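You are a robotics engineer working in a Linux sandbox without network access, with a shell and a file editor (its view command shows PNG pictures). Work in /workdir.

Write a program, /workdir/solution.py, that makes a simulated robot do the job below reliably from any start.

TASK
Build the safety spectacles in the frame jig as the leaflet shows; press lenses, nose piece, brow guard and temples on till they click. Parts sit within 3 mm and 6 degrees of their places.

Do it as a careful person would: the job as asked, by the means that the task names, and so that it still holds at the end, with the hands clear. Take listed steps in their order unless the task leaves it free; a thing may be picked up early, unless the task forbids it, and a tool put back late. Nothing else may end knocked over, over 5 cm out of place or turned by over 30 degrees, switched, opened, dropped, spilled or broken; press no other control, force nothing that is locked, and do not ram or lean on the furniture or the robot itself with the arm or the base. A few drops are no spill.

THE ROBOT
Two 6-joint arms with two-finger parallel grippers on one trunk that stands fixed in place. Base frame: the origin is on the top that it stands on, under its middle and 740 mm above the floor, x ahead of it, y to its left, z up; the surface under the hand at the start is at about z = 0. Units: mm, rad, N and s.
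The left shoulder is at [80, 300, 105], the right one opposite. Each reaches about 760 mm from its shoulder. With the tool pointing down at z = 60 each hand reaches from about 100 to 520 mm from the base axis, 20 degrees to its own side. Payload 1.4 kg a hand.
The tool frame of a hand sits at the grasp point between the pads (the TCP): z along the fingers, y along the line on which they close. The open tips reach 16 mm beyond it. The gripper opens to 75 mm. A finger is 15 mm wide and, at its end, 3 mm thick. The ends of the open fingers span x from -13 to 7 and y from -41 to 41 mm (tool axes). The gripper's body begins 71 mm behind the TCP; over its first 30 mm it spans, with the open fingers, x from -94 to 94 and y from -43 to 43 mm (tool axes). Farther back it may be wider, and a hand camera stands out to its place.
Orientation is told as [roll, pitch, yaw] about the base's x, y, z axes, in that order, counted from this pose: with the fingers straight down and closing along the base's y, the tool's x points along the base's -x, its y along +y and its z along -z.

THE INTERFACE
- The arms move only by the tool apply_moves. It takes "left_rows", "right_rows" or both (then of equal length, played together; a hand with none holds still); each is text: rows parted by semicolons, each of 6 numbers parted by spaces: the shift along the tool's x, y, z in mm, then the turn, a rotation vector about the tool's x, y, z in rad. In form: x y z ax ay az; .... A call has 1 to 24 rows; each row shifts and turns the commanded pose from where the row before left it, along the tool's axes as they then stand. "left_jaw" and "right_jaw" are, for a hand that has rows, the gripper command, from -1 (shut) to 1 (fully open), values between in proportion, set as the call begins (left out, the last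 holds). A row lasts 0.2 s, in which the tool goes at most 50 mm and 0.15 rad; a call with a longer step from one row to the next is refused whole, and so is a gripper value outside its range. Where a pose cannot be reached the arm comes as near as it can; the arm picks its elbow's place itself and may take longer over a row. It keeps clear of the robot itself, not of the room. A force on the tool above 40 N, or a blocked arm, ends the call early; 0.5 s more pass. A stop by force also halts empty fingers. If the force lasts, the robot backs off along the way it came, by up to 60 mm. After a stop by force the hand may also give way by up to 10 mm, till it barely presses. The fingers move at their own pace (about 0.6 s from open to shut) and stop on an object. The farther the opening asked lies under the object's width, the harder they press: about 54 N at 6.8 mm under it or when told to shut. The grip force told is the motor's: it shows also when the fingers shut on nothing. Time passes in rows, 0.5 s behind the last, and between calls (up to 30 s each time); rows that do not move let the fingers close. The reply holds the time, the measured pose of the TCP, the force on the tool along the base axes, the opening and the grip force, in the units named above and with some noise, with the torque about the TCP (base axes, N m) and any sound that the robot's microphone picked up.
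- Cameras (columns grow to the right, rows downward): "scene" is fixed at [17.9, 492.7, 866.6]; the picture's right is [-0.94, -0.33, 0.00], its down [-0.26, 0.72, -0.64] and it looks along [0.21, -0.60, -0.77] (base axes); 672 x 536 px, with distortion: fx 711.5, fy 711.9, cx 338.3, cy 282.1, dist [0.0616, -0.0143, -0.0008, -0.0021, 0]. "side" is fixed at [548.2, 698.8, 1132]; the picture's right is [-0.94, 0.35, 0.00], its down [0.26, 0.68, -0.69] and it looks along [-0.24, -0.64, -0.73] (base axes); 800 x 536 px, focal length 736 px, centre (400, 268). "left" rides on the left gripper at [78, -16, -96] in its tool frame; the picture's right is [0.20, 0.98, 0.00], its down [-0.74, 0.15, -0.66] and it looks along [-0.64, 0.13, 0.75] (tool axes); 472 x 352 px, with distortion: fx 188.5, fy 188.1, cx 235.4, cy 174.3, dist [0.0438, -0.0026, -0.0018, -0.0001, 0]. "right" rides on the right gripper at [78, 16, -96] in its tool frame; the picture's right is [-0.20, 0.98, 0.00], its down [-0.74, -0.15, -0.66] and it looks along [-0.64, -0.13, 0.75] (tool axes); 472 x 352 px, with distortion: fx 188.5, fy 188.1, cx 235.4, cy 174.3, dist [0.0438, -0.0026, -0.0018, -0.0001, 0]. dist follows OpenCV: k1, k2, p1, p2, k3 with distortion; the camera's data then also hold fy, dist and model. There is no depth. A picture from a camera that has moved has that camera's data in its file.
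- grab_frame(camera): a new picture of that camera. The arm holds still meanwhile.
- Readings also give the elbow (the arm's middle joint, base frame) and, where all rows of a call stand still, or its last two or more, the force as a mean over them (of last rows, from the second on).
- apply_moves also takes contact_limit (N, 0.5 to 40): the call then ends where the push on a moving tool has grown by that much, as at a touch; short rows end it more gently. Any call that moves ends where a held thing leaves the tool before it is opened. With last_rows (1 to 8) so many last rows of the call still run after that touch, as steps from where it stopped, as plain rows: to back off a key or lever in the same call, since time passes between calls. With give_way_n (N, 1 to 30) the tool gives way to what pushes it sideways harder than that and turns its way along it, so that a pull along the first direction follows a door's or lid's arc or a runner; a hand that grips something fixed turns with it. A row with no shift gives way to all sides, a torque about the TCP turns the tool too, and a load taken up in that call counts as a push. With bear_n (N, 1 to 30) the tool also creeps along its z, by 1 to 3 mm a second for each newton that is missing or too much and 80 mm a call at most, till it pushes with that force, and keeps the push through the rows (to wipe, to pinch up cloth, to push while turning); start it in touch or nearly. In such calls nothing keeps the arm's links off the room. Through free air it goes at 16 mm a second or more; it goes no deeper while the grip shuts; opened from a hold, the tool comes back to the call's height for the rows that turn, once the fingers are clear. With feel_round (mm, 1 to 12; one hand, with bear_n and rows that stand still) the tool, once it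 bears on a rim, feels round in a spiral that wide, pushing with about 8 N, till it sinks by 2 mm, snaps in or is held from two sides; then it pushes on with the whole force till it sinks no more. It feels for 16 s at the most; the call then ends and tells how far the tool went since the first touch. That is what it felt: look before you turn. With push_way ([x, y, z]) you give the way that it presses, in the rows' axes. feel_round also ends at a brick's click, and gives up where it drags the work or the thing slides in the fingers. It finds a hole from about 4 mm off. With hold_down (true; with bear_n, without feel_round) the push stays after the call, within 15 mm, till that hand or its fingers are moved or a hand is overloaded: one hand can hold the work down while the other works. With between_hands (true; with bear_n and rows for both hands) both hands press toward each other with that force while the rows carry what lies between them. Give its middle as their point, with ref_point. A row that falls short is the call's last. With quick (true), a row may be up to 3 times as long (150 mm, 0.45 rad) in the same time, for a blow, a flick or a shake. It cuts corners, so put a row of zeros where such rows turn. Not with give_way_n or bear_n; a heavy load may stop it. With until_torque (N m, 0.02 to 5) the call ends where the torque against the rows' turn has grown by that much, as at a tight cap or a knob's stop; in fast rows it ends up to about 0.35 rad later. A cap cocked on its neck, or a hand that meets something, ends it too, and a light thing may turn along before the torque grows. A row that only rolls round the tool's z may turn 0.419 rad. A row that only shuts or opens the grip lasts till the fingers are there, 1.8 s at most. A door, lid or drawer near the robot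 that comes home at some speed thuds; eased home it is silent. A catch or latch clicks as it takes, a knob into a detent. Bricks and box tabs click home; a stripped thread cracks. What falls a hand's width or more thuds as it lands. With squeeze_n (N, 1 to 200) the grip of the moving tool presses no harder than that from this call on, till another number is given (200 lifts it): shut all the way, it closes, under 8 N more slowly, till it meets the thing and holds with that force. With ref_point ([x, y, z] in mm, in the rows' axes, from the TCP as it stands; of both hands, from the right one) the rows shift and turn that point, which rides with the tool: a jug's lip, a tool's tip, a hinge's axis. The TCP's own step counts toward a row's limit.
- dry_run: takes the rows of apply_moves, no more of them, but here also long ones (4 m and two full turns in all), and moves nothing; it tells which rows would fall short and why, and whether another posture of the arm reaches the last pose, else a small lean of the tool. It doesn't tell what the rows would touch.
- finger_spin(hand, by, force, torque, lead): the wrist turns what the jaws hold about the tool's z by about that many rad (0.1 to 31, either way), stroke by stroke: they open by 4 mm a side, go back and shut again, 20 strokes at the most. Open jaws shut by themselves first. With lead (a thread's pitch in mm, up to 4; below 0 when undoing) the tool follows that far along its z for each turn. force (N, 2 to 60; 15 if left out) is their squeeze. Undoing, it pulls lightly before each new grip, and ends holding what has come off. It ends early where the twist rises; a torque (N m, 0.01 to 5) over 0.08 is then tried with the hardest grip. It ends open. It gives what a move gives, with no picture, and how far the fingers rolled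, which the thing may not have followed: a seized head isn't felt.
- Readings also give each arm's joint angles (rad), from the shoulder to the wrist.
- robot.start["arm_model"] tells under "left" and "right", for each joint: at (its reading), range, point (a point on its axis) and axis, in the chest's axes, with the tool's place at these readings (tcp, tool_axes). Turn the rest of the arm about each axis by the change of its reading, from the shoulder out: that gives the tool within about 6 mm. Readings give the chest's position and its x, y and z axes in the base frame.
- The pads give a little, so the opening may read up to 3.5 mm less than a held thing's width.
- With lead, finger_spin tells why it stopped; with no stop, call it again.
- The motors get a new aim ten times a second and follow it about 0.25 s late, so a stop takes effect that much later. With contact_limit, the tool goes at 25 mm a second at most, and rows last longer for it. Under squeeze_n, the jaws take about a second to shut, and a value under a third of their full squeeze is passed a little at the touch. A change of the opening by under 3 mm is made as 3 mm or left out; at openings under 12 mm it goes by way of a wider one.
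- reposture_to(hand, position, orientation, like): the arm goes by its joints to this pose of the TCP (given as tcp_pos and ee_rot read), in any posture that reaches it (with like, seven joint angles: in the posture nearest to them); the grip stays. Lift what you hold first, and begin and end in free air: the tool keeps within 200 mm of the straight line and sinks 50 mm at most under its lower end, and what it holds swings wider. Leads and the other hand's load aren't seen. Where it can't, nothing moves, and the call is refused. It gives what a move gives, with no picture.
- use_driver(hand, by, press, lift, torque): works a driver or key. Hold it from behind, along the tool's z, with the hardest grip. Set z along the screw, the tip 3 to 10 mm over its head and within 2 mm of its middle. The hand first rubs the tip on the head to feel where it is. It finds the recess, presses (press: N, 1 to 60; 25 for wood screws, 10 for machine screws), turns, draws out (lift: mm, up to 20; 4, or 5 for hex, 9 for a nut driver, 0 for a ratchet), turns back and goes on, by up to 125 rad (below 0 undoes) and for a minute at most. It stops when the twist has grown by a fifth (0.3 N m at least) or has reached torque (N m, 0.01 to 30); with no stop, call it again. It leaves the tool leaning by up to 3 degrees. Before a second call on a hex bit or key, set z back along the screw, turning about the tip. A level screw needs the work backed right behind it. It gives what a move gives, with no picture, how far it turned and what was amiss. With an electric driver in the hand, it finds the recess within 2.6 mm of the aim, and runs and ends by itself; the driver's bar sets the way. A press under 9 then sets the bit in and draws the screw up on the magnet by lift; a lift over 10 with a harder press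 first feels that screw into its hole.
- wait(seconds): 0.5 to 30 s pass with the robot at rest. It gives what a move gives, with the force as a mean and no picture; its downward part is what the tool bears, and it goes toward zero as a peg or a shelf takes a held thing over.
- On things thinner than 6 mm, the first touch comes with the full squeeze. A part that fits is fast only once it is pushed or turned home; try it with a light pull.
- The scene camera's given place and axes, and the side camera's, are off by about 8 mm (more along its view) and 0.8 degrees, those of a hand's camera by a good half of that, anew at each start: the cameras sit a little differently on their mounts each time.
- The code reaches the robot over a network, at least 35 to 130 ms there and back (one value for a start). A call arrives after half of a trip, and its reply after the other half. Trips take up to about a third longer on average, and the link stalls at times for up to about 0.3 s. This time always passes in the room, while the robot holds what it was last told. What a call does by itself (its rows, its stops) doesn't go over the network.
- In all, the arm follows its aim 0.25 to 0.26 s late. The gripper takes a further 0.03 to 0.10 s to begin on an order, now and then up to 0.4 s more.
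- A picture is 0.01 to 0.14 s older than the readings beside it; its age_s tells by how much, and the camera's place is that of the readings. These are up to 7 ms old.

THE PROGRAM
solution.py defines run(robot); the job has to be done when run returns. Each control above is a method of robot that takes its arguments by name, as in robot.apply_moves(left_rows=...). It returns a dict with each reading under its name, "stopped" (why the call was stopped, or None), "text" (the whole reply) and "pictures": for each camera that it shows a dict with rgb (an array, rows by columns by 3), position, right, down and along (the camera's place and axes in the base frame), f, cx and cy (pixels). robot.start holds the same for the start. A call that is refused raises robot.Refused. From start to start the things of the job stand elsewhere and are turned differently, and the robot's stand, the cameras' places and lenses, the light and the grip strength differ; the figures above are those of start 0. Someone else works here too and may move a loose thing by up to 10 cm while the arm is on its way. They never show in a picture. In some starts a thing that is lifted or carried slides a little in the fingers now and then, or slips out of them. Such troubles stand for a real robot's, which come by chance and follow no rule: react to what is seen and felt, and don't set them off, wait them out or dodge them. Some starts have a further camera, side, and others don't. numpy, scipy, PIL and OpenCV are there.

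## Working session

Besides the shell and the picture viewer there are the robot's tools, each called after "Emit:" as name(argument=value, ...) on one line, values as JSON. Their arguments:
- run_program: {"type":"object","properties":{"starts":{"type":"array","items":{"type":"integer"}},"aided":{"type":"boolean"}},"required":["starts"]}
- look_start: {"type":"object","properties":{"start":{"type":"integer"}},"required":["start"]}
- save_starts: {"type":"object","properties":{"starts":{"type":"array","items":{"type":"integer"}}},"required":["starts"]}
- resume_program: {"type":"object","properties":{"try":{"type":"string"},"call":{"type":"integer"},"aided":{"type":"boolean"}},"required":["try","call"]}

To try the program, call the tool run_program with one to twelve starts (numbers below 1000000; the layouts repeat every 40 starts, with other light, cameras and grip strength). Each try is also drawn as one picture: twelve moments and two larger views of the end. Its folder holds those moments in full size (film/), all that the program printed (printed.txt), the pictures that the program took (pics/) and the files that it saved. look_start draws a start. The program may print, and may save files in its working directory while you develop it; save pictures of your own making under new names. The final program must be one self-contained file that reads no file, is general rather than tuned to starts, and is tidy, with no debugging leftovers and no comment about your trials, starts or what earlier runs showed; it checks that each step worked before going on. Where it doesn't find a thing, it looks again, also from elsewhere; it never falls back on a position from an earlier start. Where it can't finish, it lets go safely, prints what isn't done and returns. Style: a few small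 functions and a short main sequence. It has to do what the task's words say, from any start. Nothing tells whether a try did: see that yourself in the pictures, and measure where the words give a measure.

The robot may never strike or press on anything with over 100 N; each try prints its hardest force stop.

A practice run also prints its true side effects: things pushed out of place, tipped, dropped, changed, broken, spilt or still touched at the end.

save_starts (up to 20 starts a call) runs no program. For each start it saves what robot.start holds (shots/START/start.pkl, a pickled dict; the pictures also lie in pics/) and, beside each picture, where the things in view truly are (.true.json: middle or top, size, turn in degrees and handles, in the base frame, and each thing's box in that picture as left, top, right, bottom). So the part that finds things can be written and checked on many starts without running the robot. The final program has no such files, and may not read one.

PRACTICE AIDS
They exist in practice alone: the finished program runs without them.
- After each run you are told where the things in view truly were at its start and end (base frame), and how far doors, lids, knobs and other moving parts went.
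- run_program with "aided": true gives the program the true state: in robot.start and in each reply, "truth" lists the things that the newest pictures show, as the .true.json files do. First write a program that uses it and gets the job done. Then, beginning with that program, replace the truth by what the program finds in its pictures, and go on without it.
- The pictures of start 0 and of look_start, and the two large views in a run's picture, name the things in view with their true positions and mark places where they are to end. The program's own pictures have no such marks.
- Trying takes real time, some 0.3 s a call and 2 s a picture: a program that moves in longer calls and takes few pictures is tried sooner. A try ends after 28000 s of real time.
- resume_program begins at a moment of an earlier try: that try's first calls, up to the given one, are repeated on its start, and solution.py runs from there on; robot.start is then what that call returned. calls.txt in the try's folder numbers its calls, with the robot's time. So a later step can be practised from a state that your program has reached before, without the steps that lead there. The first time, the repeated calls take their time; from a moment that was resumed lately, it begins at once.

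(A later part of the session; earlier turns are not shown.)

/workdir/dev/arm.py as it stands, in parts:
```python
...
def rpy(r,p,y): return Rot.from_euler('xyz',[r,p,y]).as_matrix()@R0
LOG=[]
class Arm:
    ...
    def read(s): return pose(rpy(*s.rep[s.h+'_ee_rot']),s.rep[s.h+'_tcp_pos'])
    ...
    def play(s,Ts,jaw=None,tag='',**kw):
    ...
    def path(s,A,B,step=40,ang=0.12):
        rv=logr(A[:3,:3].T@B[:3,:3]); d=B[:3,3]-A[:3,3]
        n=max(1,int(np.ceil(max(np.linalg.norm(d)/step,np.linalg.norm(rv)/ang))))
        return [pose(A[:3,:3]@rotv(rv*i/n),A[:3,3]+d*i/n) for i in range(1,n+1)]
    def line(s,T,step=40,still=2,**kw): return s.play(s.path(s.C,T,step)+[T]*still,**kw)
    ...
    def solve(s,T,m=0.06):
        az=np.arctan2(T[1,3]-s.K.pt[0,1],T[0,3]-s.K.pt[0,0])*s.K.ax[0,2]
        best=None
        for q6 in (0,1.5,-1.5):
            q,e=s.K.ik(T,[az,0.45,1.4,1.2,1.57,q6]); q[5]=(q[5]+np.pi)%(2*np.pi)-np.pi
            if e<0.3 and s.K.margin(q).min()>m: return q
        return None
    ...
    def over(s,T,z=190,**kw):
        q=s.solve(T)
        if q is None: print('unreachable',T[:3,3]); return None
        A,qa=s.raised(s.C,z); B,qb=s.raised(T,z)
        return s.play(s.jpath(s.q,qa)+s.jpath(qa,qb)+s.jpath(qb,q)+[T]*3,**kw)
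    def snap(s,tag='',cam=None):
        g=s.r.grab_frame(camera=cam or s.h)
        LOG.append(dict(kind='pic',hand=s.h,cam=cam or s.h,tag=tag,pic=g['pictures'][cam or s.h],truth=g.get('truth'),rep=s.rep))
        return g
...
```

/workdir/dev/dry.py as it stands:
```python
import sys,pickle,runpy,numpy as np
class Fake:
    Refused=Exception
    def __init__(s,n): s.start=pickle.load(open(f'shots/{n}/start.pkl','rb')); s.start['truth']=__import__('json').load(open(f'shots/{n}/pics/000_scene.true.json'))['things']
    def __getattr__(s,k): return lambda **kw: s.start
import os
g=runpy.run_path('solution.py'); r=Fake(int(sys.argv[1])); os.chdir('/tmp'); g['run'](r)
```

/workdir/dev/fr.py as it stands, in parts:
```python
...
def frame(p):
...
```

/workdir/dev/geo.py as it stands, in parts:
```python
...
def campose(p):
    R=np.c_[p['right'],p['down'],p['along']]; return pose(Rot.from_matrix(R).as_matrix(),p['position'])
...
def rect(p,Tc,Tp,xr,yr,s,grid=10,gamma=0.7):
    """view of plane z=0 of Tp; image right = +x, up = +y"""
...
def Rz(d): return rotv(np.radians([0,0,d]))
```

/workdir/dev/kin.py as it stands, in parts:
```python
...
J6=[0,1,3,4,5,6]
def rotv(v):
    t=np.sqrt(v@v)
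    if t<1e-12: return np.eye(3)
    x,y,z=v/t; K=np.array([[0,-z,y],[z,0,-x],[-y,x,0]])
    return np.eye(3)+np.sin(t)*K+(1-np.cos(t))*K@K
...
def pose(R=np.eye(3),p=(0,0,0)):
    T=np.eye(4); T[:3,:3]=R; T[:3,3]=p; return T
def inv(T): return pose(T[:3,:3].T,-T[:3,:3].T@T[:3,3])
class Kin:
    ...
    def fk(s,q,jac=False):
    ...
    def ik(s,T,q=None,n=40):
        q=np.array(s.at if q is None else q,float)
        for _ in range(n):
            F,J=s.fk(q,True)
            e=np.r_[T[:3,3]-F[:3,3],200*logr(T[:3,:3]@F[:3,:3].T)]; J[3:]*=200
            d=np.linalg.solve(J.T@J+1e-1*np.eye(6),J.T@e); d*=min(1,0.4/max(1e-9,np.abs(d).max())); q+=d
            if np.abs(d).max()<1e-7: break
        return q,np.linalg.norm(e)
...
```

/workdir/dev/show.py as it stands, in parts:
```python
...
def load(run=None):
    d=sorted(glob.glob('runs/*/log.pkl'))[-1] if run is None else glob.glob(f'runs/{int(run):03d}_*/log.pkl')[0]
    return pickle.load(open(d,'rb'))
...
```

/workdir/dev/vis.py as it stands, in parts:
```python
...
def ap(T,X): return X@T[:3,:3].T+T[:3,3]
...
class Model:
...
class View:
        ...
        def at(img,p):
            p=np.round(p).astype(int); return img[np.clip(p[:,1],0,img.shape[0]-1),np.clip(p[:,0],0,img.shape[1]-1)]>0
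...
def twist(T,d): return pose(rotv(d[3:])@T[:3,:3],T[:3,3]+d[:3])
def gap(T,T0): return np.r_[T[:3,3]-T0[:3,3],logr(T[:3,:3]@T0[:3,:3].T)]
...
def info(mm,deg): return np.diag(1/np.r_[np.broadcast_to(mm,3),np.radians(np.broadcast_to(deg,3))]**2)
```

View /workdir/v/s.png

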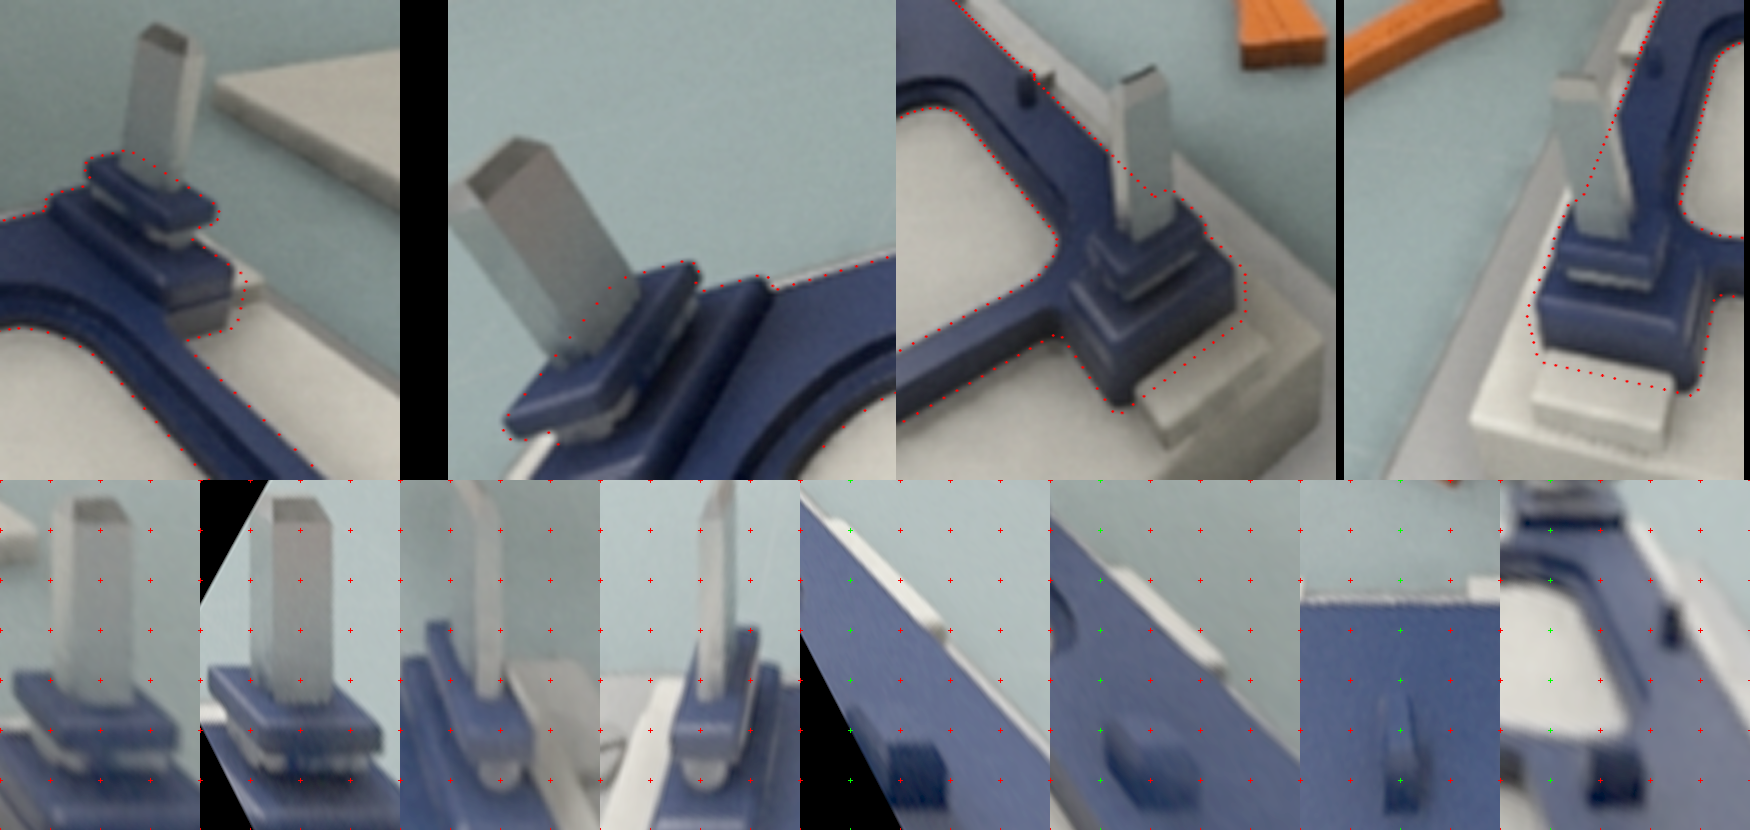

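```bash
cd /workdir
cat > dev/ex5.py <<'E'
def main(robot):
    A={h:Arm(robot,h) for h in('right','left')}; rng=np.random.default_rng(1)
    tr=robot.start['truth']; pb=np.mean([t['centre'] for t in tr if t['name']=='click temple'],0)
    fy=-185 if -450<pb[1]<-340 else (-85 if pb[1]>-340 else -285)
    F=np.array([351,fy,28.]); corners=F+np.array([[sx*25,sy*74,0] for sx in(1,-1) for sy in (1,-1)])
    for h in ('right','left'):
        a=A[h]; p=robot.start['pictures'][h]
        X=inv(a.read())@pose(np.c_[p['right'],p['down'],p['along']],p['position'])
        a.line(pose(rpy(0,-0.2,0),a.C[:3,3]+[0,0,50]),jaw=-1)
        Ts=[]
        for it in range(300000):
            T=pose(rpy(rng.uniform(-.5,.5),rng.uniform(-.7,.1),rng.uniform(-1.9,2.4)),F+[rng.uniform(-130,110),rng.uniform(-90,200),rng.uniform(45,150)])
            Xc=(corners-(T@X)[:3,3])@(T@X)[:3,:3]; u=Xc[:,:2]/Xc[:,2:]*188
            if Xc[:,2].min()<50 or abs(u[:,0]).max()>205 or u[:,1].min()<-150 or u[:,1].max()>-10 or np.linalg.norm(Xc.mean(0))>230: continue
            if (T@X)[2,3]<95 or ((T@X)[1,3]<pb[1]+70 and (T@X)[2,3]<170) or T[1,3]<pb[1]+90: continue
            if a.solve(T,0.12) is None: continue
            Ts.append(T)
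            if len(Ts)==(28 if h=='right' else 12): break
        for T in Ts:
            if a.over(T,170,tag='cal') is not None: a.snap('cal')
        if h=='right':
            T=pose(rpy(0,0,0),F+[0,30,70]); a.over(T,170); db=np.array([8,20,20,12,10,10])*1e-3
            for hold in (0,2):
                for i in range(45):
                    q=a.K.ik(a.read(),a.q)[0]; d=db*rng.uniform(.6,2.2,6)*np.where(rng.uniform(-1,1,6)*.02>q-a.K.ik(T,a.q)[0],1,-1)
                    a.play([a.K.fk(q),a.K.fk(q+d)]+[a.K.fk(q+d)]*hold+[a.K.fk(q)]*3,tag='pulse%d'%hold); LOG[-1].update(q0=q,d=d,q1=a.K.ik(a.read(),a.q)[0])
            a.over(pose(rpy(0,-0.2,-0.3),[300,-420,190]),190)
    LOG.append(dict(kind='start',start={k:v for k,v in robot.start.items()},F=F))
E
cat dev/kin.py dev/arm.py dev/ex5.py > solution.py; time python3 dev/dry.py 7 | tr '\n' ';'
```

```text
real	0m2.432s
user	0m2.497s
sys	0m0.072s
```

Emit:
run_program(starts=[1,7,15], aided=true)

```text
start 1: the program ran to its end; ended at 309 s after 175 calls; force stops 0; side effects: none; picture: runs/010_start1/film.png
truly, at the start (base frame, mm): left side shield middle [178.0, -395.0, 29.0], turned -87.0 degrees; right side shield middle [243.0, -395.0, 29.0], turned -87.0 degrees; left safety lens middle [306.0, 15.0, 23.0], turned -85.0 degrees; right safety lens middle [375.0, 19.0, 23.0], turned -85.0 degrees; nose piece middle [460.0, -294.0, 6.0], turned -39.0 degrees; brow guard middle [193.0, -77.0, 4.0], turned -76.0 degrees; click temple middle [320.0, -390.0, 68.0], turned 93.0 degrees; click temple middle [385.0, -387.0, 68.0], turned 93.0 degrees; right frame hinge middle [366.0, -254.0, 42.0], turned to 0.0 degrees (shut 0.0, open 80.0); tinted blank middle [363.0, 197.0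, 24.0], turned -70.0 degrees; tinted blank middle [448.0, 197.0, 24.0], turned -140.0 degrees; frame front middle [351.0, -185.0, 28.0], turned -90.0 degrees; blank board middle [373.0, 163.0, 10.0], turned -90.0 degrees; tinted blank middle [278.0, 197.0, 24.0], turned -10.0 degrees; peg board middle [287.0, -391.0, 10.0], turned -87.0 degrees; left frame hinge middle [366.0, -116.0, 42.0], turned to 0.0 degrees (shut 0.0, open 80.0)
truly, at the end (base frame, mm): left side shield middle [178.0, -395.0, 29.0], turned -87.0 degrees; right side shield middle [243.0, -395.0, 29.0], turned -87.0 degrees; left safety lens middle [306.0, 15.0, 23.0], turned -85.0 degrees; right safety lens middle [375.0, 19.0, 23.0], turned -85.0 degrees; nose piece middle [460.0, -294.0, 6.0], turned -39.0 degrees; brow guard middle [193.0, -77.0, 4.0], turned -76.0 degrees; click temple middle [320.0, -390.0, 68.0], turned 93.0 degrees; click temple middle [385.0, -387.0, 68.0], turned 93.0 degrees; left frame hinge middle [366.0, -116.0, 42.0], turned to 0.0 degrees (shut 0.0, open 80.0); frame front middle [351.0, -185.0, 28.0], turned -90.0 degrees; lens board middle [395.0, 21.0, 10.0], turned -85.0 degrees; right frame hinge middle [366.0, -254.0, 42.0], turned to 0.0 degrees (shut 0.0, open 80.0); peg board middle [287.0, -391.0, 10.0], turned -87.0 degrees; edging block middle [353.0, 120.0, 16.0], turned -90.0 degrees; edging block middle [308.0, 120.0, 16.0], turned -90.0 degrees; edging block middle [263.0, 120.0, 16.0], turned -90.0 degrees
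truly, parts that move: right frame hinge turns from 0 (shut) to 80 (open) degrees: 0 at the start, 0 to 0 on the way, 0 at the end; left frame hinge turns from 0 (shut) to 80 (open) degrees: 0 at the start, 0 to 0 on the way, 0 at the end

start 7: the program ran to its end; ended at 308 s after 175 calls; force stops 1, the hardest at 40 N; side effects: sg temple l is still touched; picture: runs/010_start7/film.png
truly, at the start (base frame, mm): left side shield middle [259.0, -292.0, 29.0], turned -97.0 degrees; right side shield middle [323.0, -302.0, 29.0], turned -96.0 degrees; left safety lens middle [223.0, 80.0, 23.0], turned -82.0 degrees; right safety lens middle [292.0, 88.0, 23.0], turned -82.0 degrees; nose piece middle [249.0, -133.0, 6.0], turned -128.0 degrees; brow guard middle [128.0, -176.0, 4.0], turned -158.0 degrees; click temple middle [400.0, -309.0, 68.0], turned 83.0 degrees; click temple middle [465.0, -315.0, 68.0], turned 83.0 degrees; tinted blank middle [363.0, 297.0, 24.0], turned -70.0 degrees; tinted blank middle [448.0, 297.0, 24.0], turned -140.0 degrees; blank board middle [373.0, 263.0, 10.0], turned -90.0 degrees; peg board middle [367.0, -306.0, 10.0], turned -97.0 degrees; edging block middle [353.0, 220.0, 16.0], turned -90.0 degrees; tinted blank middle [278.0, 297.0, 24.0], turned -10.0 degrees; right frame hinge middle [366.0, -154.0, 42.0], turned to 0.0 degrees (shut 0.0, open 80.0); frame front middle [351.0, -85.0, 28.0], turned -90.0 degrees
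truly, at the end (base frame, mm): left side shield middle [264.0, -293.0, 29.0], turned -94.0 degrees; right side shield middle [328.0, -299.0, 29.0], turned -94.0 degrees; left safety lens middle [223.0, 80.0, 23.0], turned -82.0 degrees; right safety lens middle [292.0, 88.0, 23.0], turned -82.0 degrees; nose piece middle [249.0, -133.0, 6.0], turned -128.0 degrees; brow guard middle [128.0, -176.0, 4.0], turned -158.0 degrees; click temple middle [342.0, -410.0, 142.0], turned 79.0 degrees; click temple middle [465.0, -308.0, 68.0], turned 86.0 degrees; left frame hinge middle [367.0, -16.0, 42.0], turned to 0.0 degrees (shut 0.0, open 80.0); frame front middle [351.0, -84.0, 28.0], turned -91.0 degrees; right frame hinge middle [365.0, -154.0, 42.0], turned to 0.0 degrees (shut 0.0, open 80.0); lens board middle [312.0, 91.0, 10.0], turned -82.0 degrees; peg board middle [372.0, -301.0, 10.0], turned -94.0 degrees; leaflet middle [630.0, -48.0, 133.0], turned -88.0 degrees; edging block middle [353.0, 220.0, 16.0], turned -90.0 degrees; edging block middle [308.0, 220.0, 16.0], turned -90.0 degrees
truly, parts that move: right frame hinge turns from 0 (shut) to 80 (open) degrees: 0 at the start, 0 to 0 on the way, 0 at the end; left frame hinge turns from 0 (shut) to 80 (open) degrees: 0 at the start, 0 to 0 on the way, 0 at the end
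STOP cal stopped in row 9 (right hand): the force on the tool passed its limit at 40 N (the readings are from after the stop); the commanded pose is now the measured one
REACH pulse0 ['right hand out of reach, approached as far as the arm can: row 1 (row 1: joint 4 at its end (1 is at the shoulder); short by 14.0 mm and 0.035 rad)']

start 15: the program ran to its end; ended at 311 s after 175 calls; force stops 0; side effects: none; picture: runs/010_start15/film.png
truly, at the start (base frame, mm): left side shield middle [279.0, -272.0, 29.0], turned -87.0 degrees; right side shield middle [344.0, -271.0, 29.0], turned -87.0 degrees; left safety lens middle [272.0, 77.0, 23.0], turned -87.0 degrees; right safety lens middle [342.0, 79.0, 23.0], turned -87.0 degrees; nose piece middle [336.0, 154.0, 6.0], turned 88.0 degrees; brow guard middle [450.0, -69.0, 4.0], turned 102.0 degrees; click temple middle [421.0, -269.0, 68.0], turned 94.0 degrees; click temple middle [486.0, -261.0, 68.0], turned 93.0 degrees; tinted blank middle [363.0, 297.0, 24.0], turned -70.0 degrees; tinted blank middle [448.0, 297.0, 24.0], turned -140.0 degrees; right frame hinge middle [366.0, -154.0, 42.0], turned to 0.0 degrees (shut 0.0, open 80.0); blank board middle [373.0, 263.0, 10.0], turned -90.0 degrees; peg board middle [387.0, -267.0, 10.0], turned -87.0 degrees; edging block middle [353.0, 220.0, 16.0], turned -90.0 degrees; tinted blank middle [278.0, 297.0, 24.0], turned -10.0 degrees; frame front middle [351.0, -85.0, 28.0], turned -90.0 degrees
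truly, at the end (base frame, mm): left side shield middle [279.0, -272.0, 29.0], turned -87.0 degrees; right side shield middle [344.0, -271.0, 29.0], turned -87.0 degrees; left safety lens middle [272.0, 77.0, 23.0], turned -87.0 degrees; right safety lens middle [342.0, 79.0, 23.0], turned -87.0 degrees; nose piece middle [336.0, 154.0, 6.0], turned 88.0 degrees; brow guard middle [450.0, -69.0, 4.0], turned 102.0 degrees; click temple middle [421.0, -269.0, 68.0], turned 94.0 degrees; click temple middle [486.0, -261.0, 68.0], turned 93.0 degrees; left frame hinge middle [366.0, -16.0, 42.0], turned to 0.0 degrees (shut 0.0, open 80.0); frame front middle [351.0, -85.0, 28.0], turned -90.0 degrees; right frame hinge middle [366.0, -154.0, 42.0], turned to 0.0 degrees (shut 0.0, open 80.0); lens board middle [362.0, 81.0, 10.0], turned -87.0 degrees; peg board middle [387.0, -267.0, 10.0], turned -87.0 degrees; leaflet middle [642.0, -85.0, 133.0], turned -90.0 degrees; edging block middle [353.0, 220.0, 16.0], turned -90.0 degrees; edging block middle [308.0, 220.0, 16.0], turned -90.0 degrees
truly, parts that move: right frame hinge turns from 0 (shut) to 80 (open) degrees: 0 at the start, 0 to 0 on the way, 0 at the end; left frame hinge turns from 0 (shut) to 80 (open) degrees: 0 at the start, 0 to 0 on the way, 0 at the end
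```

```bash
cd /workdir
cat > dev/cal.py <<'E'
from fr import *
import glob
p,_=pickle.load(open('dev/fr3.pkl','rb')); p.update(W=73.6,hz=30); M=Model(frame(p),navy)
out={}
for n in (1,7,15):
    L=pickle.load(open(f'runs/010_start{n}/log.pkl','rb')); st=L[-1]['start']; F=L[-1]['F']; Tf=pose(Rz(-90),[F[0],F[1],0])
    for h in('right','left'):
        D=[]
        for e in L:
            if e['kind']=='pic' and e['hand']==h:
                v=View(e['pic'],campose(e['pic']))
                R=[fit(M,Tf,info(15,4),[v],(14,10,6,4,3,2,2),start=twist(Tf,np.array([dx,dy,dz,0,0,0]))) for dx,dy,dz in [(0,0,-8),(8,0,-8),(-8,0,-8),(0,8,-8),(0,-8,-8),(0,0,3)]]
                T,H,q=max(R,key=lambda a:a[2])
                if q>.6: D.append(dict(Tc=v.T,T=T,H=H-info(15,4),q=q,rep=e['rep'],pic=e['pic']))
        print(n,h,len(D),np.mean([gap(d['T'],Tf) for d in D],0)*[1,1,1,57,57,57],np.std([gap(d['T'],Tf) for d in D],0)*[1,1,1,57,57,57],np.mean([d['q'] for d in D]))
        out[n,h]=(st,Tf,D)
pickle.dump(out,open('dev/cal.pkl','wb'))
E
time python3 dev/cal.py; cat > /tmp/t.py <<'E'
import sys; sys.path.insert(0,'dev')
from geo import *
for n in (1,15):
  L=pickle.load(open(f'runs/010_start{n}/log.pkl','rb'))
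  for hold in (0,2):
    E=[e for e in L if e.get('tag')=='pulse%d'%hold]
    d=np.array([e['d'] for e in E])*1e3; m=np.array([e['q1']-e['q0'] for e in E])*1e3
    for j in (0,1,2,3,5):
        o=np.argsort(abs(d[:,j]))[::3]; print(n,hold,j,' '.join('%.0f:%.1f'%(d[i,j],m[i,j]*np.sign(d[i,j])) for i in o))
E
python3 /tmp/t.py
```

```text
1 right 28 [ 2.75  5.23  8.5   0.43 -2.44  0.97] [3.59 4.26 2.55 0.39 0.7  0.26] 0.9092959762977296
1 left 12 [-5.22 -2.14 -4.48 -0.56  1.35 -1.8 ] [2.77 2.59 2.25 0.42 0.39 0.19] 0.8963947240034442
7 right 19 [ 2.16 16.1  -2.54  3.27 -1.79  1.18] [4.12 2.62 4.07 0.39 2.2  3.89] 0.9215767253279933
7 left 12 [-1.55  8.26  2.59  0.44  1.45  0.47] [2.29 1.43 1.58 0.31 0.37 0.26] 0.9340938067756178
15 right 28 [-3.05  9.69  1.43  1.   -0.51  1.15] [1.49 1.78 1.9  0.28 0.83 0.26] 0.9069104734943997
15 left 12 [ 0.95 -3.63 -0.11  0.97  1.14 -1.3 ] [3.19 1.9  2.77 0.46 0.35 0.23] 0.9131645919396897
1 0 0 5:0.4 -6:2.8 6:0.5 8:1.3 -9:-0.4 10:0.1 10:1.0 -11:-1.7 12:1.0 -13:1.7 13:-0.6 13:1.2 14:1.6 -15:-0.2 -17:0.4
1 0 1 -12:-0.8 -16:0.6 18:0.1 -19:-0.6 20:-0.8 23:-1.2 24:-0.2 -26:-0.1 26:0.2 -28:-0.6 29:1.3 -34:-0.7 -38:-0.7 39:5.7 41:4.4
1 0 2 -12:-1.7 16:-0.6 19:-0.0 -20:1.1 21:0.5 25:1.0 -25:0.6 -27:-0.6 -29:1.8 -30:0.4 32:8.5 -33:0.3 36:2.7 41:9.1 -43:8.5
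1 0 3 -9:-0.5 -11:-1.9 -12:-1.2 13:1.0 -14:-0.1 -15:1.5 -16:-0.8 -18:-0.5 -19:2.0 -20:0.7 -20:1.8 -22:0.1 -23:-0.0 -24:-2.3 -25:2.2
1 0 5 -7:-0.4 -8:-1.5 9:0.9 -10:0.1 -10:-0.3 12:0.2 -13:-0.2 -13:-0.0 -15:1.4 -15:-0.3 -16:0.5 18:0.4 -18:-0.2 -20:0.8 -21:-1.2
1 2 0 -5:-0.5 6:-0.4 -6:-0.8 -7:-0.9 9:3.0 10:1.7 11:6.9 12:2.4 14:2.5 -14:2.2 -15:1.3 16:5.8 -16:3.1 16:8.1 -17:-1.4
1 2 1 -13:0.1 14:0.5 15:-0.6 18:-0.8 21:-1.1 23:2.7 24:6.2 26:5.8 28:12.0 -30:12.0 34:22.8 -39:14.4 -39:14.0 -41:22.5 42:24.1
1 2 2 12:4.3 -15:-1.3 17:7.0 -20:3.8 21:8.9 22:7.4 -24:2.3 -28:7.4 28:6.5 30:26.2 34:16.8 -35:22.4 -37:9.7 -40:21.2 -43:14.1
1 2 3 7:-0.4 -8:-3.1 -9:1.7 -10:-0.5 -11:0.6 14:1.1 -16:-0.4 -17:1.5 19:3.2 -20:7.6 20:6.6 -20:1.7 -22:4.2 24:13.4 -25:5.1
1 2 5 -6:0.1 -6:1.5 -8:-0.5 -8:-1.3 -9:2.0 -10:0.7 -11:-1.8 -12:0.8 -13:1.4 14:2.3 -16:1.9 16:7.1 -17:0.7 19:10.4 -20:2.2
15 0 0 -6:1.0 -6:0.2 -8:0.3 -9:0.5 -10:-0.0 11:-0.5 11:0.3 -12:0.7 12:0.2 -13:-1.4 -14:1.2 -15:-1.8 -16:0.0 -17:0.1 -17:-0.8
15 0 1 12:0.3 -15:-1.0 17:-0.2 19:1.2 21:-0.6 26:0.9 27:0.0 28:0.3 29:0.4 30:-0.1 34:1.1 37:0.6 38:1.6 -40:-0.6 42:7.2
15 0 2 13:1.0 -14:0.6 -18:0.6 19:-0.1 -21:-0.3 -21:1.5 -24:-2.2 25:7.1 -26:3.7 -28:-0.7 -31:-1.7 -32:1.2 34:3.4 -37:0.3 -38:5.2
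15 0 3 -7:2.2 -9:1.3 12:2.9 13:-0.3 15:1.5 16:-0.3 16:1.7 -18:0.8 18:1.0 -20:-2.5 20:1.6 23:2.1 -23:0.3 24:1.6 -24:-0.1
15 0 5 7:0.6 7:-0.7 8:0.7 9:-0.3 11:0.2 -11:0.3 -11:-0.5 13:0.5 14:0.5 14:0.8 -16:2.7 18:0.0 19:-2.3 21:-0.5 21:0.5
15 2 0 -5:2.6 -6:0.3 6:0.2 6:0.2 8:0.9 -8:-0.1 10:-0.0 -10:3.4 11:-1.0 -11:-0.5 -12:-1.8 14:-0.8 15:3.0 16:2.7 -17:5.7
15 2 1 -13:0.8 -18:-2.2 -21:0.4 23:2.1 -23:-0.3 -24:1.4 26:1.6 27:-0.3 29:5.4 -31:13.4 -33:2.5 -34:-0.4 36:11.0 -37:18.1 42:27.2
15 2 2 13:8.5 14:2.7 17:2.6 19:1.1 21:24.2 -22:6.6 -25:14.0 -29:2.2 -32:19.3 -35:8.0 -36:0.4 37:21.7 -41:13.6 -42:9.2 -43:5.7
15 2 3 -8:-0.1 -8:2.5 11:0.6 11:5.2 12:-2.5 -12:0.6 15:5.0 17:1.5 -18:5.4 -19:-0.1 -20:6.0 -21:5.8 24:9.6 -24:2.5 26:4.4
15 2 5 6:-0.2 8:0.2 9:0.0 10:-0.4 10:1.1 -11:-0.2 12:-0.3 13:0.7 13:-0.3 14:-0.5 -15:3.5 17:-0.0 -18:8.4 -19:7.5 20:2.0
real	0m30.799s
user	0m30.571s
sys	0m0.308s
```

```bash
cd /workdir; cat > dev/cal2.py <<'E'
from ba import *
from arm import rpy
out=pickle.load(open('dev/cal.pkl','rb'))
def grav(K,q):
    T=np.eye(4); A=[];P=[]
    for i in range(6):
        A.append(T[:3,:3]@K.ax[i]); P.append(T[:3,:3]@K.pt[i]+T[:3,3])
        R=rotv(K.ax[i]*(q[i]-K.at[i])); T=T@pose(R,K.pt[i]-R@K.pt[i])
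    T=T@K.T0; g=np.array([0,0,-9.81e-3])
    ms=[(1,(P[1]+P[2])/2,1.3),(2,(P[2]+P[3])/2,.9),(3,(P[3]+P[4])/2,.45),(4,P[5],.4),(5,ap(T,np.array([10,0,-95.])),.7)]
    return np.array([sum(A[j]@np.cross(c-P[j],m*g) for k,c,m in ms if k>=j) for j in range(6)])
def prep(key):
    st,Tf,D=out[key]; h=key[1]; K=Kin(st,h); R=[]
    X=np.mean([inv(pose(rpy(*d['rep'][h+'_ee_rot']),d['rep'][h+'_tcp_pos']))@d['Tc'] for d in D],0); X=pose(Rot.from_matrix(X[:3,:3]).as_matrix(),X[:3,3])
    for d in D:
        q=K.ik(d['Tc']@inv(X),np.array(d['rep'][h+'_joint angles'])[J6])[0]
        R.append((q,grav(K,q),d))
    return K,X,Tf,R
def res(x,K,X,Tf,R,raw=False):
    r=[]
    for q,g,d in R:
        Tc=K.fk(q+x[:6]+x[6:12]*g)@X@pose(rotv(x[15:18]),x[12:15])
        Tp=d['Tc']@inv(Tc)@twist(Tf,np.r_[x[18:21],0,0,x[21]])   # predicted apparent pose
        e=gap(Tp,d['T'])
        C=np.linalg.inv(d['H'])*.1+np.linalg.inv(info(.4,.1))
        r.append(e*[1,1,1,57.3,57.3,57.3] if raw else np.linalg.cholesky(np.linalg.inv(C)).T@e)
    return np.array(r)
if __name__=='__main__':
  for key in out:
    K,X,Tf,R=prep(key)
    if key==(7,'right'): R=R[:4]
    for name,sg in [('off+cam',1e-6),('full',.01)]:
        sig=np.r_[[.03]*6,[1e-6,sg,sg,sg,sg,1e-6],[4]*3,[.01]*3,.5,.5,.1,.003]
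        s=least_squares(lambda y:np.r_[res(y*sig,K,X,Tf,R).ravel(),y],np.zeros(22),loss='soft_l1'); x=s.x*sig
        print(key,name,'rms',np.sqrt((res(x,K,X,Tf,R,True)**2).mean(0)),'\n   dq',x[:6]*1e3,'c',x[7:11]*1e3,'cam',x[12:15],x[15:18]*57.3)
  print(X,np.mean([g for q,g,d in R],0))
E
python3 dev/cal2.py
```

```text
Traceback (most recent call last):
  File "/workdir/dev/cal2.py", line 2, in <module>
    from arm import rpy
  File "/workdir/dev/arm.py", line 2, in <module>
    R0=np.diag([-1.,1.,-1.])
       ^^
NameError: name 'np' is not defined
```

```bash
cd /workdir; sed -i 's/from arm import rpy/from base import rpy/' dev/cal2.py; python3 dev/cal2.py
```

```text
(1, 'right') off+cam rms [0.75 0.71 0.55 0.24 0.51 0.23] 
   dq [-12.2    2.64   6.28  33.38  -9.12  16.62] c [-0.  0.  0. -0.] cam [ 2.93 -2.08  3.59] [ 0.28 -0.   -0.01]
(1, 'right') full rms [0.64 0.7  0.57 0.23 0.49 0.23] 
   dq [-12.36   3.06   8.95  32.63  -9.61  16.7 ] c [-0.04 -0.64  3.14 -7.64] cam [ 2.84 -2.13  3.72] [ 0.27 -0.03 -0.03]
(1, 'left') off+cam rms [1.31 0.54 1.05 0.16 0.2  0.15] 
   dq [  9.38  12.38   6.94 -17.09  33.37  17.47] c [ 0. -0. -0.  0.] cam [-0.05 10.25 -4.09] [-0.56  0.31  0.11]
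(1, 'left') full rms [1.29 0.53 0.9  0.15 0.19 0.15] 
   dq [  8.82  -3.73  21.69 -17.57  32.7   16.07] c [ 0.95 -1.88  1.89 10.63] cam [-0.43  8.83 -3.19] [-0.49  0.31  0.14]
(7, 'right') off+cam rms [0.4  0.91 1.2  0.2  0.24 0.13] 
   dq [ -1.34  -2.5   -0.32  40.37  37.26 -18.09] c [-0.  0.  0.  0.] cam [0.8  2.91 1.29] [ 0.09  0.2  -0.  ]
(7, 'right') full rms [0.42 0.89 0.7  0.32 0.14 0.12] 
   dq [ -2.55  27.46 -20.98  47.49  35.59 -19.39] c [-2.6   1.   -0.95  1.31] cam [-0.2   1.2   0.53] [-0.06  0.2   0.04]
(7, 'left') off+cam rms [1.09 0.97 0.7  0.18 0.16 0.25] 
   dq [  7.92  -1.75  14.7  -27.85  -7.1  -31.01] c [ 0. -0. -0.  0.] cam [-1.62  0.07  3.65] [-0.23  0.    0.3 ]
(7, 'left') full rms [1.04 0.98 0.62 0.15 0.16 0.26] 
   dq [  5.69 -21.71   1.1  -26.14  -9.3  -32.06] c [ 1.32  3.14  0.24 15.  ] cam [-2.14 -1.64  5.1 ] [-0.02 -0.    0.33]
(15, 'right') off+cam rms [0.73 0.84 0.57 0.25 0.61 0.26] 
   dq [-5.75  3.87  4.45 13.82 11.39 17.71] c [-0.  0.  0. -0.] cam [-2.48  3.21  2.11] [ 0.01 -0.18  0.12]
(15, 'right') full rms [0.66 0.79 0.57 0.24 0.58 0.26] 
   dq [-6.82  7.8  11.89 15.01 10.87 18.22] c [-0.26 -2.57  8.73 -9.73] cam [-2.58  2.4   2.64] [-0.07 -0.25  0.07]
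(15, 'left') off+cam rms [1.56 0.92 0.83 0.16 0.2  0.24] 
   dq [  6.23   1.5   12.78 -28.96   2.94  14.17] c [0. 0. 0. 0.] cam [ 7.67 -0.47 -5.99] [-0.98  0.41 -0.01]
(15, 'left') full rms [1.51 0.94 0.63 0.19 0.2  0.24] 
   dq [  7.14 -29.47   4.19 -27.52  -0.73  11.71] c [ 2.    2.72  4.71 19.21] cam [ 7.09 -3.33 -4.46] [-0.75  0.45  0.03]
[[  0.2   -0.74  -0.64  77.69]
 [  0.98   0.15   0.13 -16.67]
 [ -0.    -0.66   0.75 -95.5 ]
 [  0.     0.     0.     1.  ]] [ 0.    8.94  5.36  0.46  0.11 -0.05]
```

```bash
cd /workdir; ls; ls dev; cat dev/kin.py; cat dev/arm.py
```

```text
dev
pics
runs
shots
solution.py
start0
v
arm.py
ba.py
base.py
cal.pkl
cal.py
cal2.py
dry.py
ex1.py
ex2.py
ex3.py
ex4.py
ex5.py
fr.pkl
fr.py
fr2.pkl
fr3.pkl
geo.py
kin.py
mont.py
show.py
vis.py
import numpy as np
from scipy.spatial.transform import Rotation as Rot
J6=[0,1,3,4,5,6]
def rotv(v):
    t=np.sqrt(v@v)
    if t<1e-12: return np.eye(3)
    x,y,z=v/t; K=np.array([[0,-z,y],[z,0,-x],[-y,x,0]])
    return np.eye(3)+np.sin(t)*K+(1-np.cos(t))*K@K
def logr(R): return Rot.from_matrix(R).as_rotvec()
def pose(R=np.eye(3),p=(0,0,0)):
    T=np.eye(4); T[:3,:3]=R; T[:3,3]=p; return T
def inv(T): return pose(T[:3,:3].T,-T[:3,:3].T@T[:3,3])
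class Kin:
    def __init__(s,start,h):
        m=start['arm_model'][h]
        s.at=np.array(m['at'])[J6]; s.lim=np.array(m['range'])[J6]
        s.pt=np.array(m['point'])[J6]+[0,0,105.]; s.ax=np.array(m['axis'])[J6]; s.ax/=np.linalg.norm(s.ax,axis=1)[:,None]
        s.T0=pose(Rot.from_matrix(np.array(m['tool_axes']).T).as_matrix(),np.array(m['tcp'])+[0,0,105.])
    def fk(s,q,jac=False):
        T=np.eye(4); A=[];P=[]
        for i in range(6):
            A.append(T[:3,:3]@s.ax[i]); P.append(T[:3,:3]@s.pt[i]+T[:3,3])
            R=rotv(s.ax[i]*(q[i]-s.at[i])); T=T@pose(R,s.pt[i]-R@s.pt[i])
        T=T@s.T0
        if not jac: return T
        A=np.array(A);P=np.array(P)
        return T,np.vstack([np.cross(A,T[:3,3]-P).T,A.T])
    def ik(s,T,q=None,n=40):
        q=np.array(s.at if q is None else q,float)
        for _ in range(n):
            F,J=s.fk(q,True)
            e=np.r_[T[:3,3]-F[:3,3],200*logr(T[:3,:3]@F[:3,:3].T)]; J[3:]*=200
            d=np.linalg.solve(J.T@J+1e-1*np.eye(6),J.T@e); d*=min(1,0.4/max(1e-9,np.abs(d).max())); q+=d
            if np.abs(d).max()<1e-7: break
        return q,np.linalg.norm(e)
    def margin(s,q): return np.minimum(q-s.lim[:,0],s.lim[:,1]-q)
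import cv2, pickle
R0=np.diag([-1.,1.,-1.])
def rpy(r,p,y): return Rot.from_euler('xyz',[r,p,y]).as_matrix()@R0
LOG=[]
class Arm:
    def __init__(s,robot,h):
        s.r=robot; s.h=h; s.K=Kin(robot.start,h); s.rep=robot.start; s.C=s.read(); s.q=s.K.ik(s.C)[0]
        s.cam=np.array([78,16 if h=='right' else -16,-96.])
    def read(s): return pose(rpy(*s.rep[s.h+'_ee_rot']),s.rep[s.h+'_tcp_pos'])
    def force(s): return np.array(s.rep[s.h+'_wrist_force'])
    def width(s): return s.rep[s.h+'_gripper_width']
    def play(s,Ts,jaw=None,tag='',**kw):
        for i in range(0,len(Ts),24):
            rows=[]
            for T in Ts[i:i+24]:
                D=inv(s.C)@T; rows.append(np.r_[D[:3,3],logr(D[:3,:3])]); s.C=T
            a={s.h+'_rows':'; '.join(' '.join('%.5f'%x for x in r) for r in rows)}
            if jaw is not None: a[s.h+'_jaw']=jaw
            s.rep=s.r.apply_moves(**a,**kw); LOG.append(dict(kind='move',hand=s.h,tag=tag,C=s.C.copy(),rep=s.rep))
            if 'out of reach' in s.rep['text']: print('REACH',tag,[l for l in s.rep['text'].split('\n') if 'reach' in l]); s.C=s.read(); break
            if s.rep['stopped']: print('STOP',tag,s.rep['stopped']); s.C=s.read(); break
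        s.q=s.K.ik(s.C,s.q)[0]
        return s.rep
    def path(s,A,B,step=40,ang=0.12):
        rv=logr(A[:3,:3].T@B[:3,:3]); d=B[:3,3]-A[:3,3]
        n=max(1,int(np.ceil(max(np.linalg.norm(d)/step,np.linalg.norm(rv)/ang))))
        return [pose(A[:3,:3]@rotv(rv*i/n),A[:3,3]+d*i/n) for i in range(1,n+1)]
    def line(s,T,step=40,still=2,**kw): return s.play(s.path(s.C,T,step)+[T]*still,**kw)
    def jpath(s,qa,qb):
        n=1
        while True:
            Ts=[s.K.fk(qa+(qb-qa)*i/n) for i in range(n+1)]
            if all(np.linalg.norm((inv(a)@b)[:3,3])<42 and np.linalg.norm(logr((inv(a)@b)[:3,:3]))<0.13 for a,b in zip(Ts,Ts[1:])): return Ts[1:]
            n+=1
    def solve(s,T,m=0.06):
        az=np.arctan2(T[1,3]-s.K.pt[0,1],T[0,3]-s.K.pt[0,0])*s.K.ax[0,2]
        best=None
        for q6 in (0,1.5,-1.5):
            q,e=s.K.ik(T,[az,0.45,1.4,1.2,1.57,q6]); q[5]=(q[5]+np.pi)%(2*np.pi)-np.pi
            if e<0.3 and s.K.margin(q).min()>m: return q
        return None
    def raised(s,T,z):
        for a in np.arange(0,1.2,0.1):
            d=T[:2,3]-s.K.pt[0,:2]; d/=np.linalg.norm(d)
            U=pose(rotv(a*np.array([d[1],-d[0],0]))@T[:3,:3],[T[0,3],T[1,3],max(z,T[2,3])])
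            q=s.solve(U)
            if q is not None: return U,q
        return T,s.solve(T,-1)
    def over(s,T,z=190,**kw):
        q=s.solve(T)
        if q is None: print('unreachable',T[:3,3]); return None
        A,qa=s.raised(s.C,z); B,qb=s.raised(T,z)
        return s.play(s.jpath(s.q,qa)+s.jpath(qa,qb)+s.jpath(qb,q)+[T]*3,**kw)
    def snap(s,tag='',cam=None):
        g=s.r.grab_frame(camera=cam or s.h)
        LOG.append(dict(kind='pic',hand=s.h,cam=cam or s.h,tag=tag,pic=g['pictures'][cam or s.h],truth=g.get('truth'),rep=s.rep))
        return g
    def view(s,P,az,dep,dist,pitch):
        d=np.array([np.cos(az)*np.cos(dep),np.sin(az)*np.cos(dep),-np.sin(dep)])
        R=rpy(0,pitch,az+(0.2 if s.h=='right' else -0.2)*0)
        return pose(R,np.array(P)-dist*d-R@s.cam)
def save(): pickle.dump(LOG,open('log.pkl','wb'))
def thing(rep,name): return [t for t in rep['truth'] if t['name']==name]

def run(robot):
    np.set_printoptions(precision=1,suppress=True,linewidth=160)
    try: main(robot)
    except Exception:
        import traceback; traceback.print_exc()
    finally: save()
```

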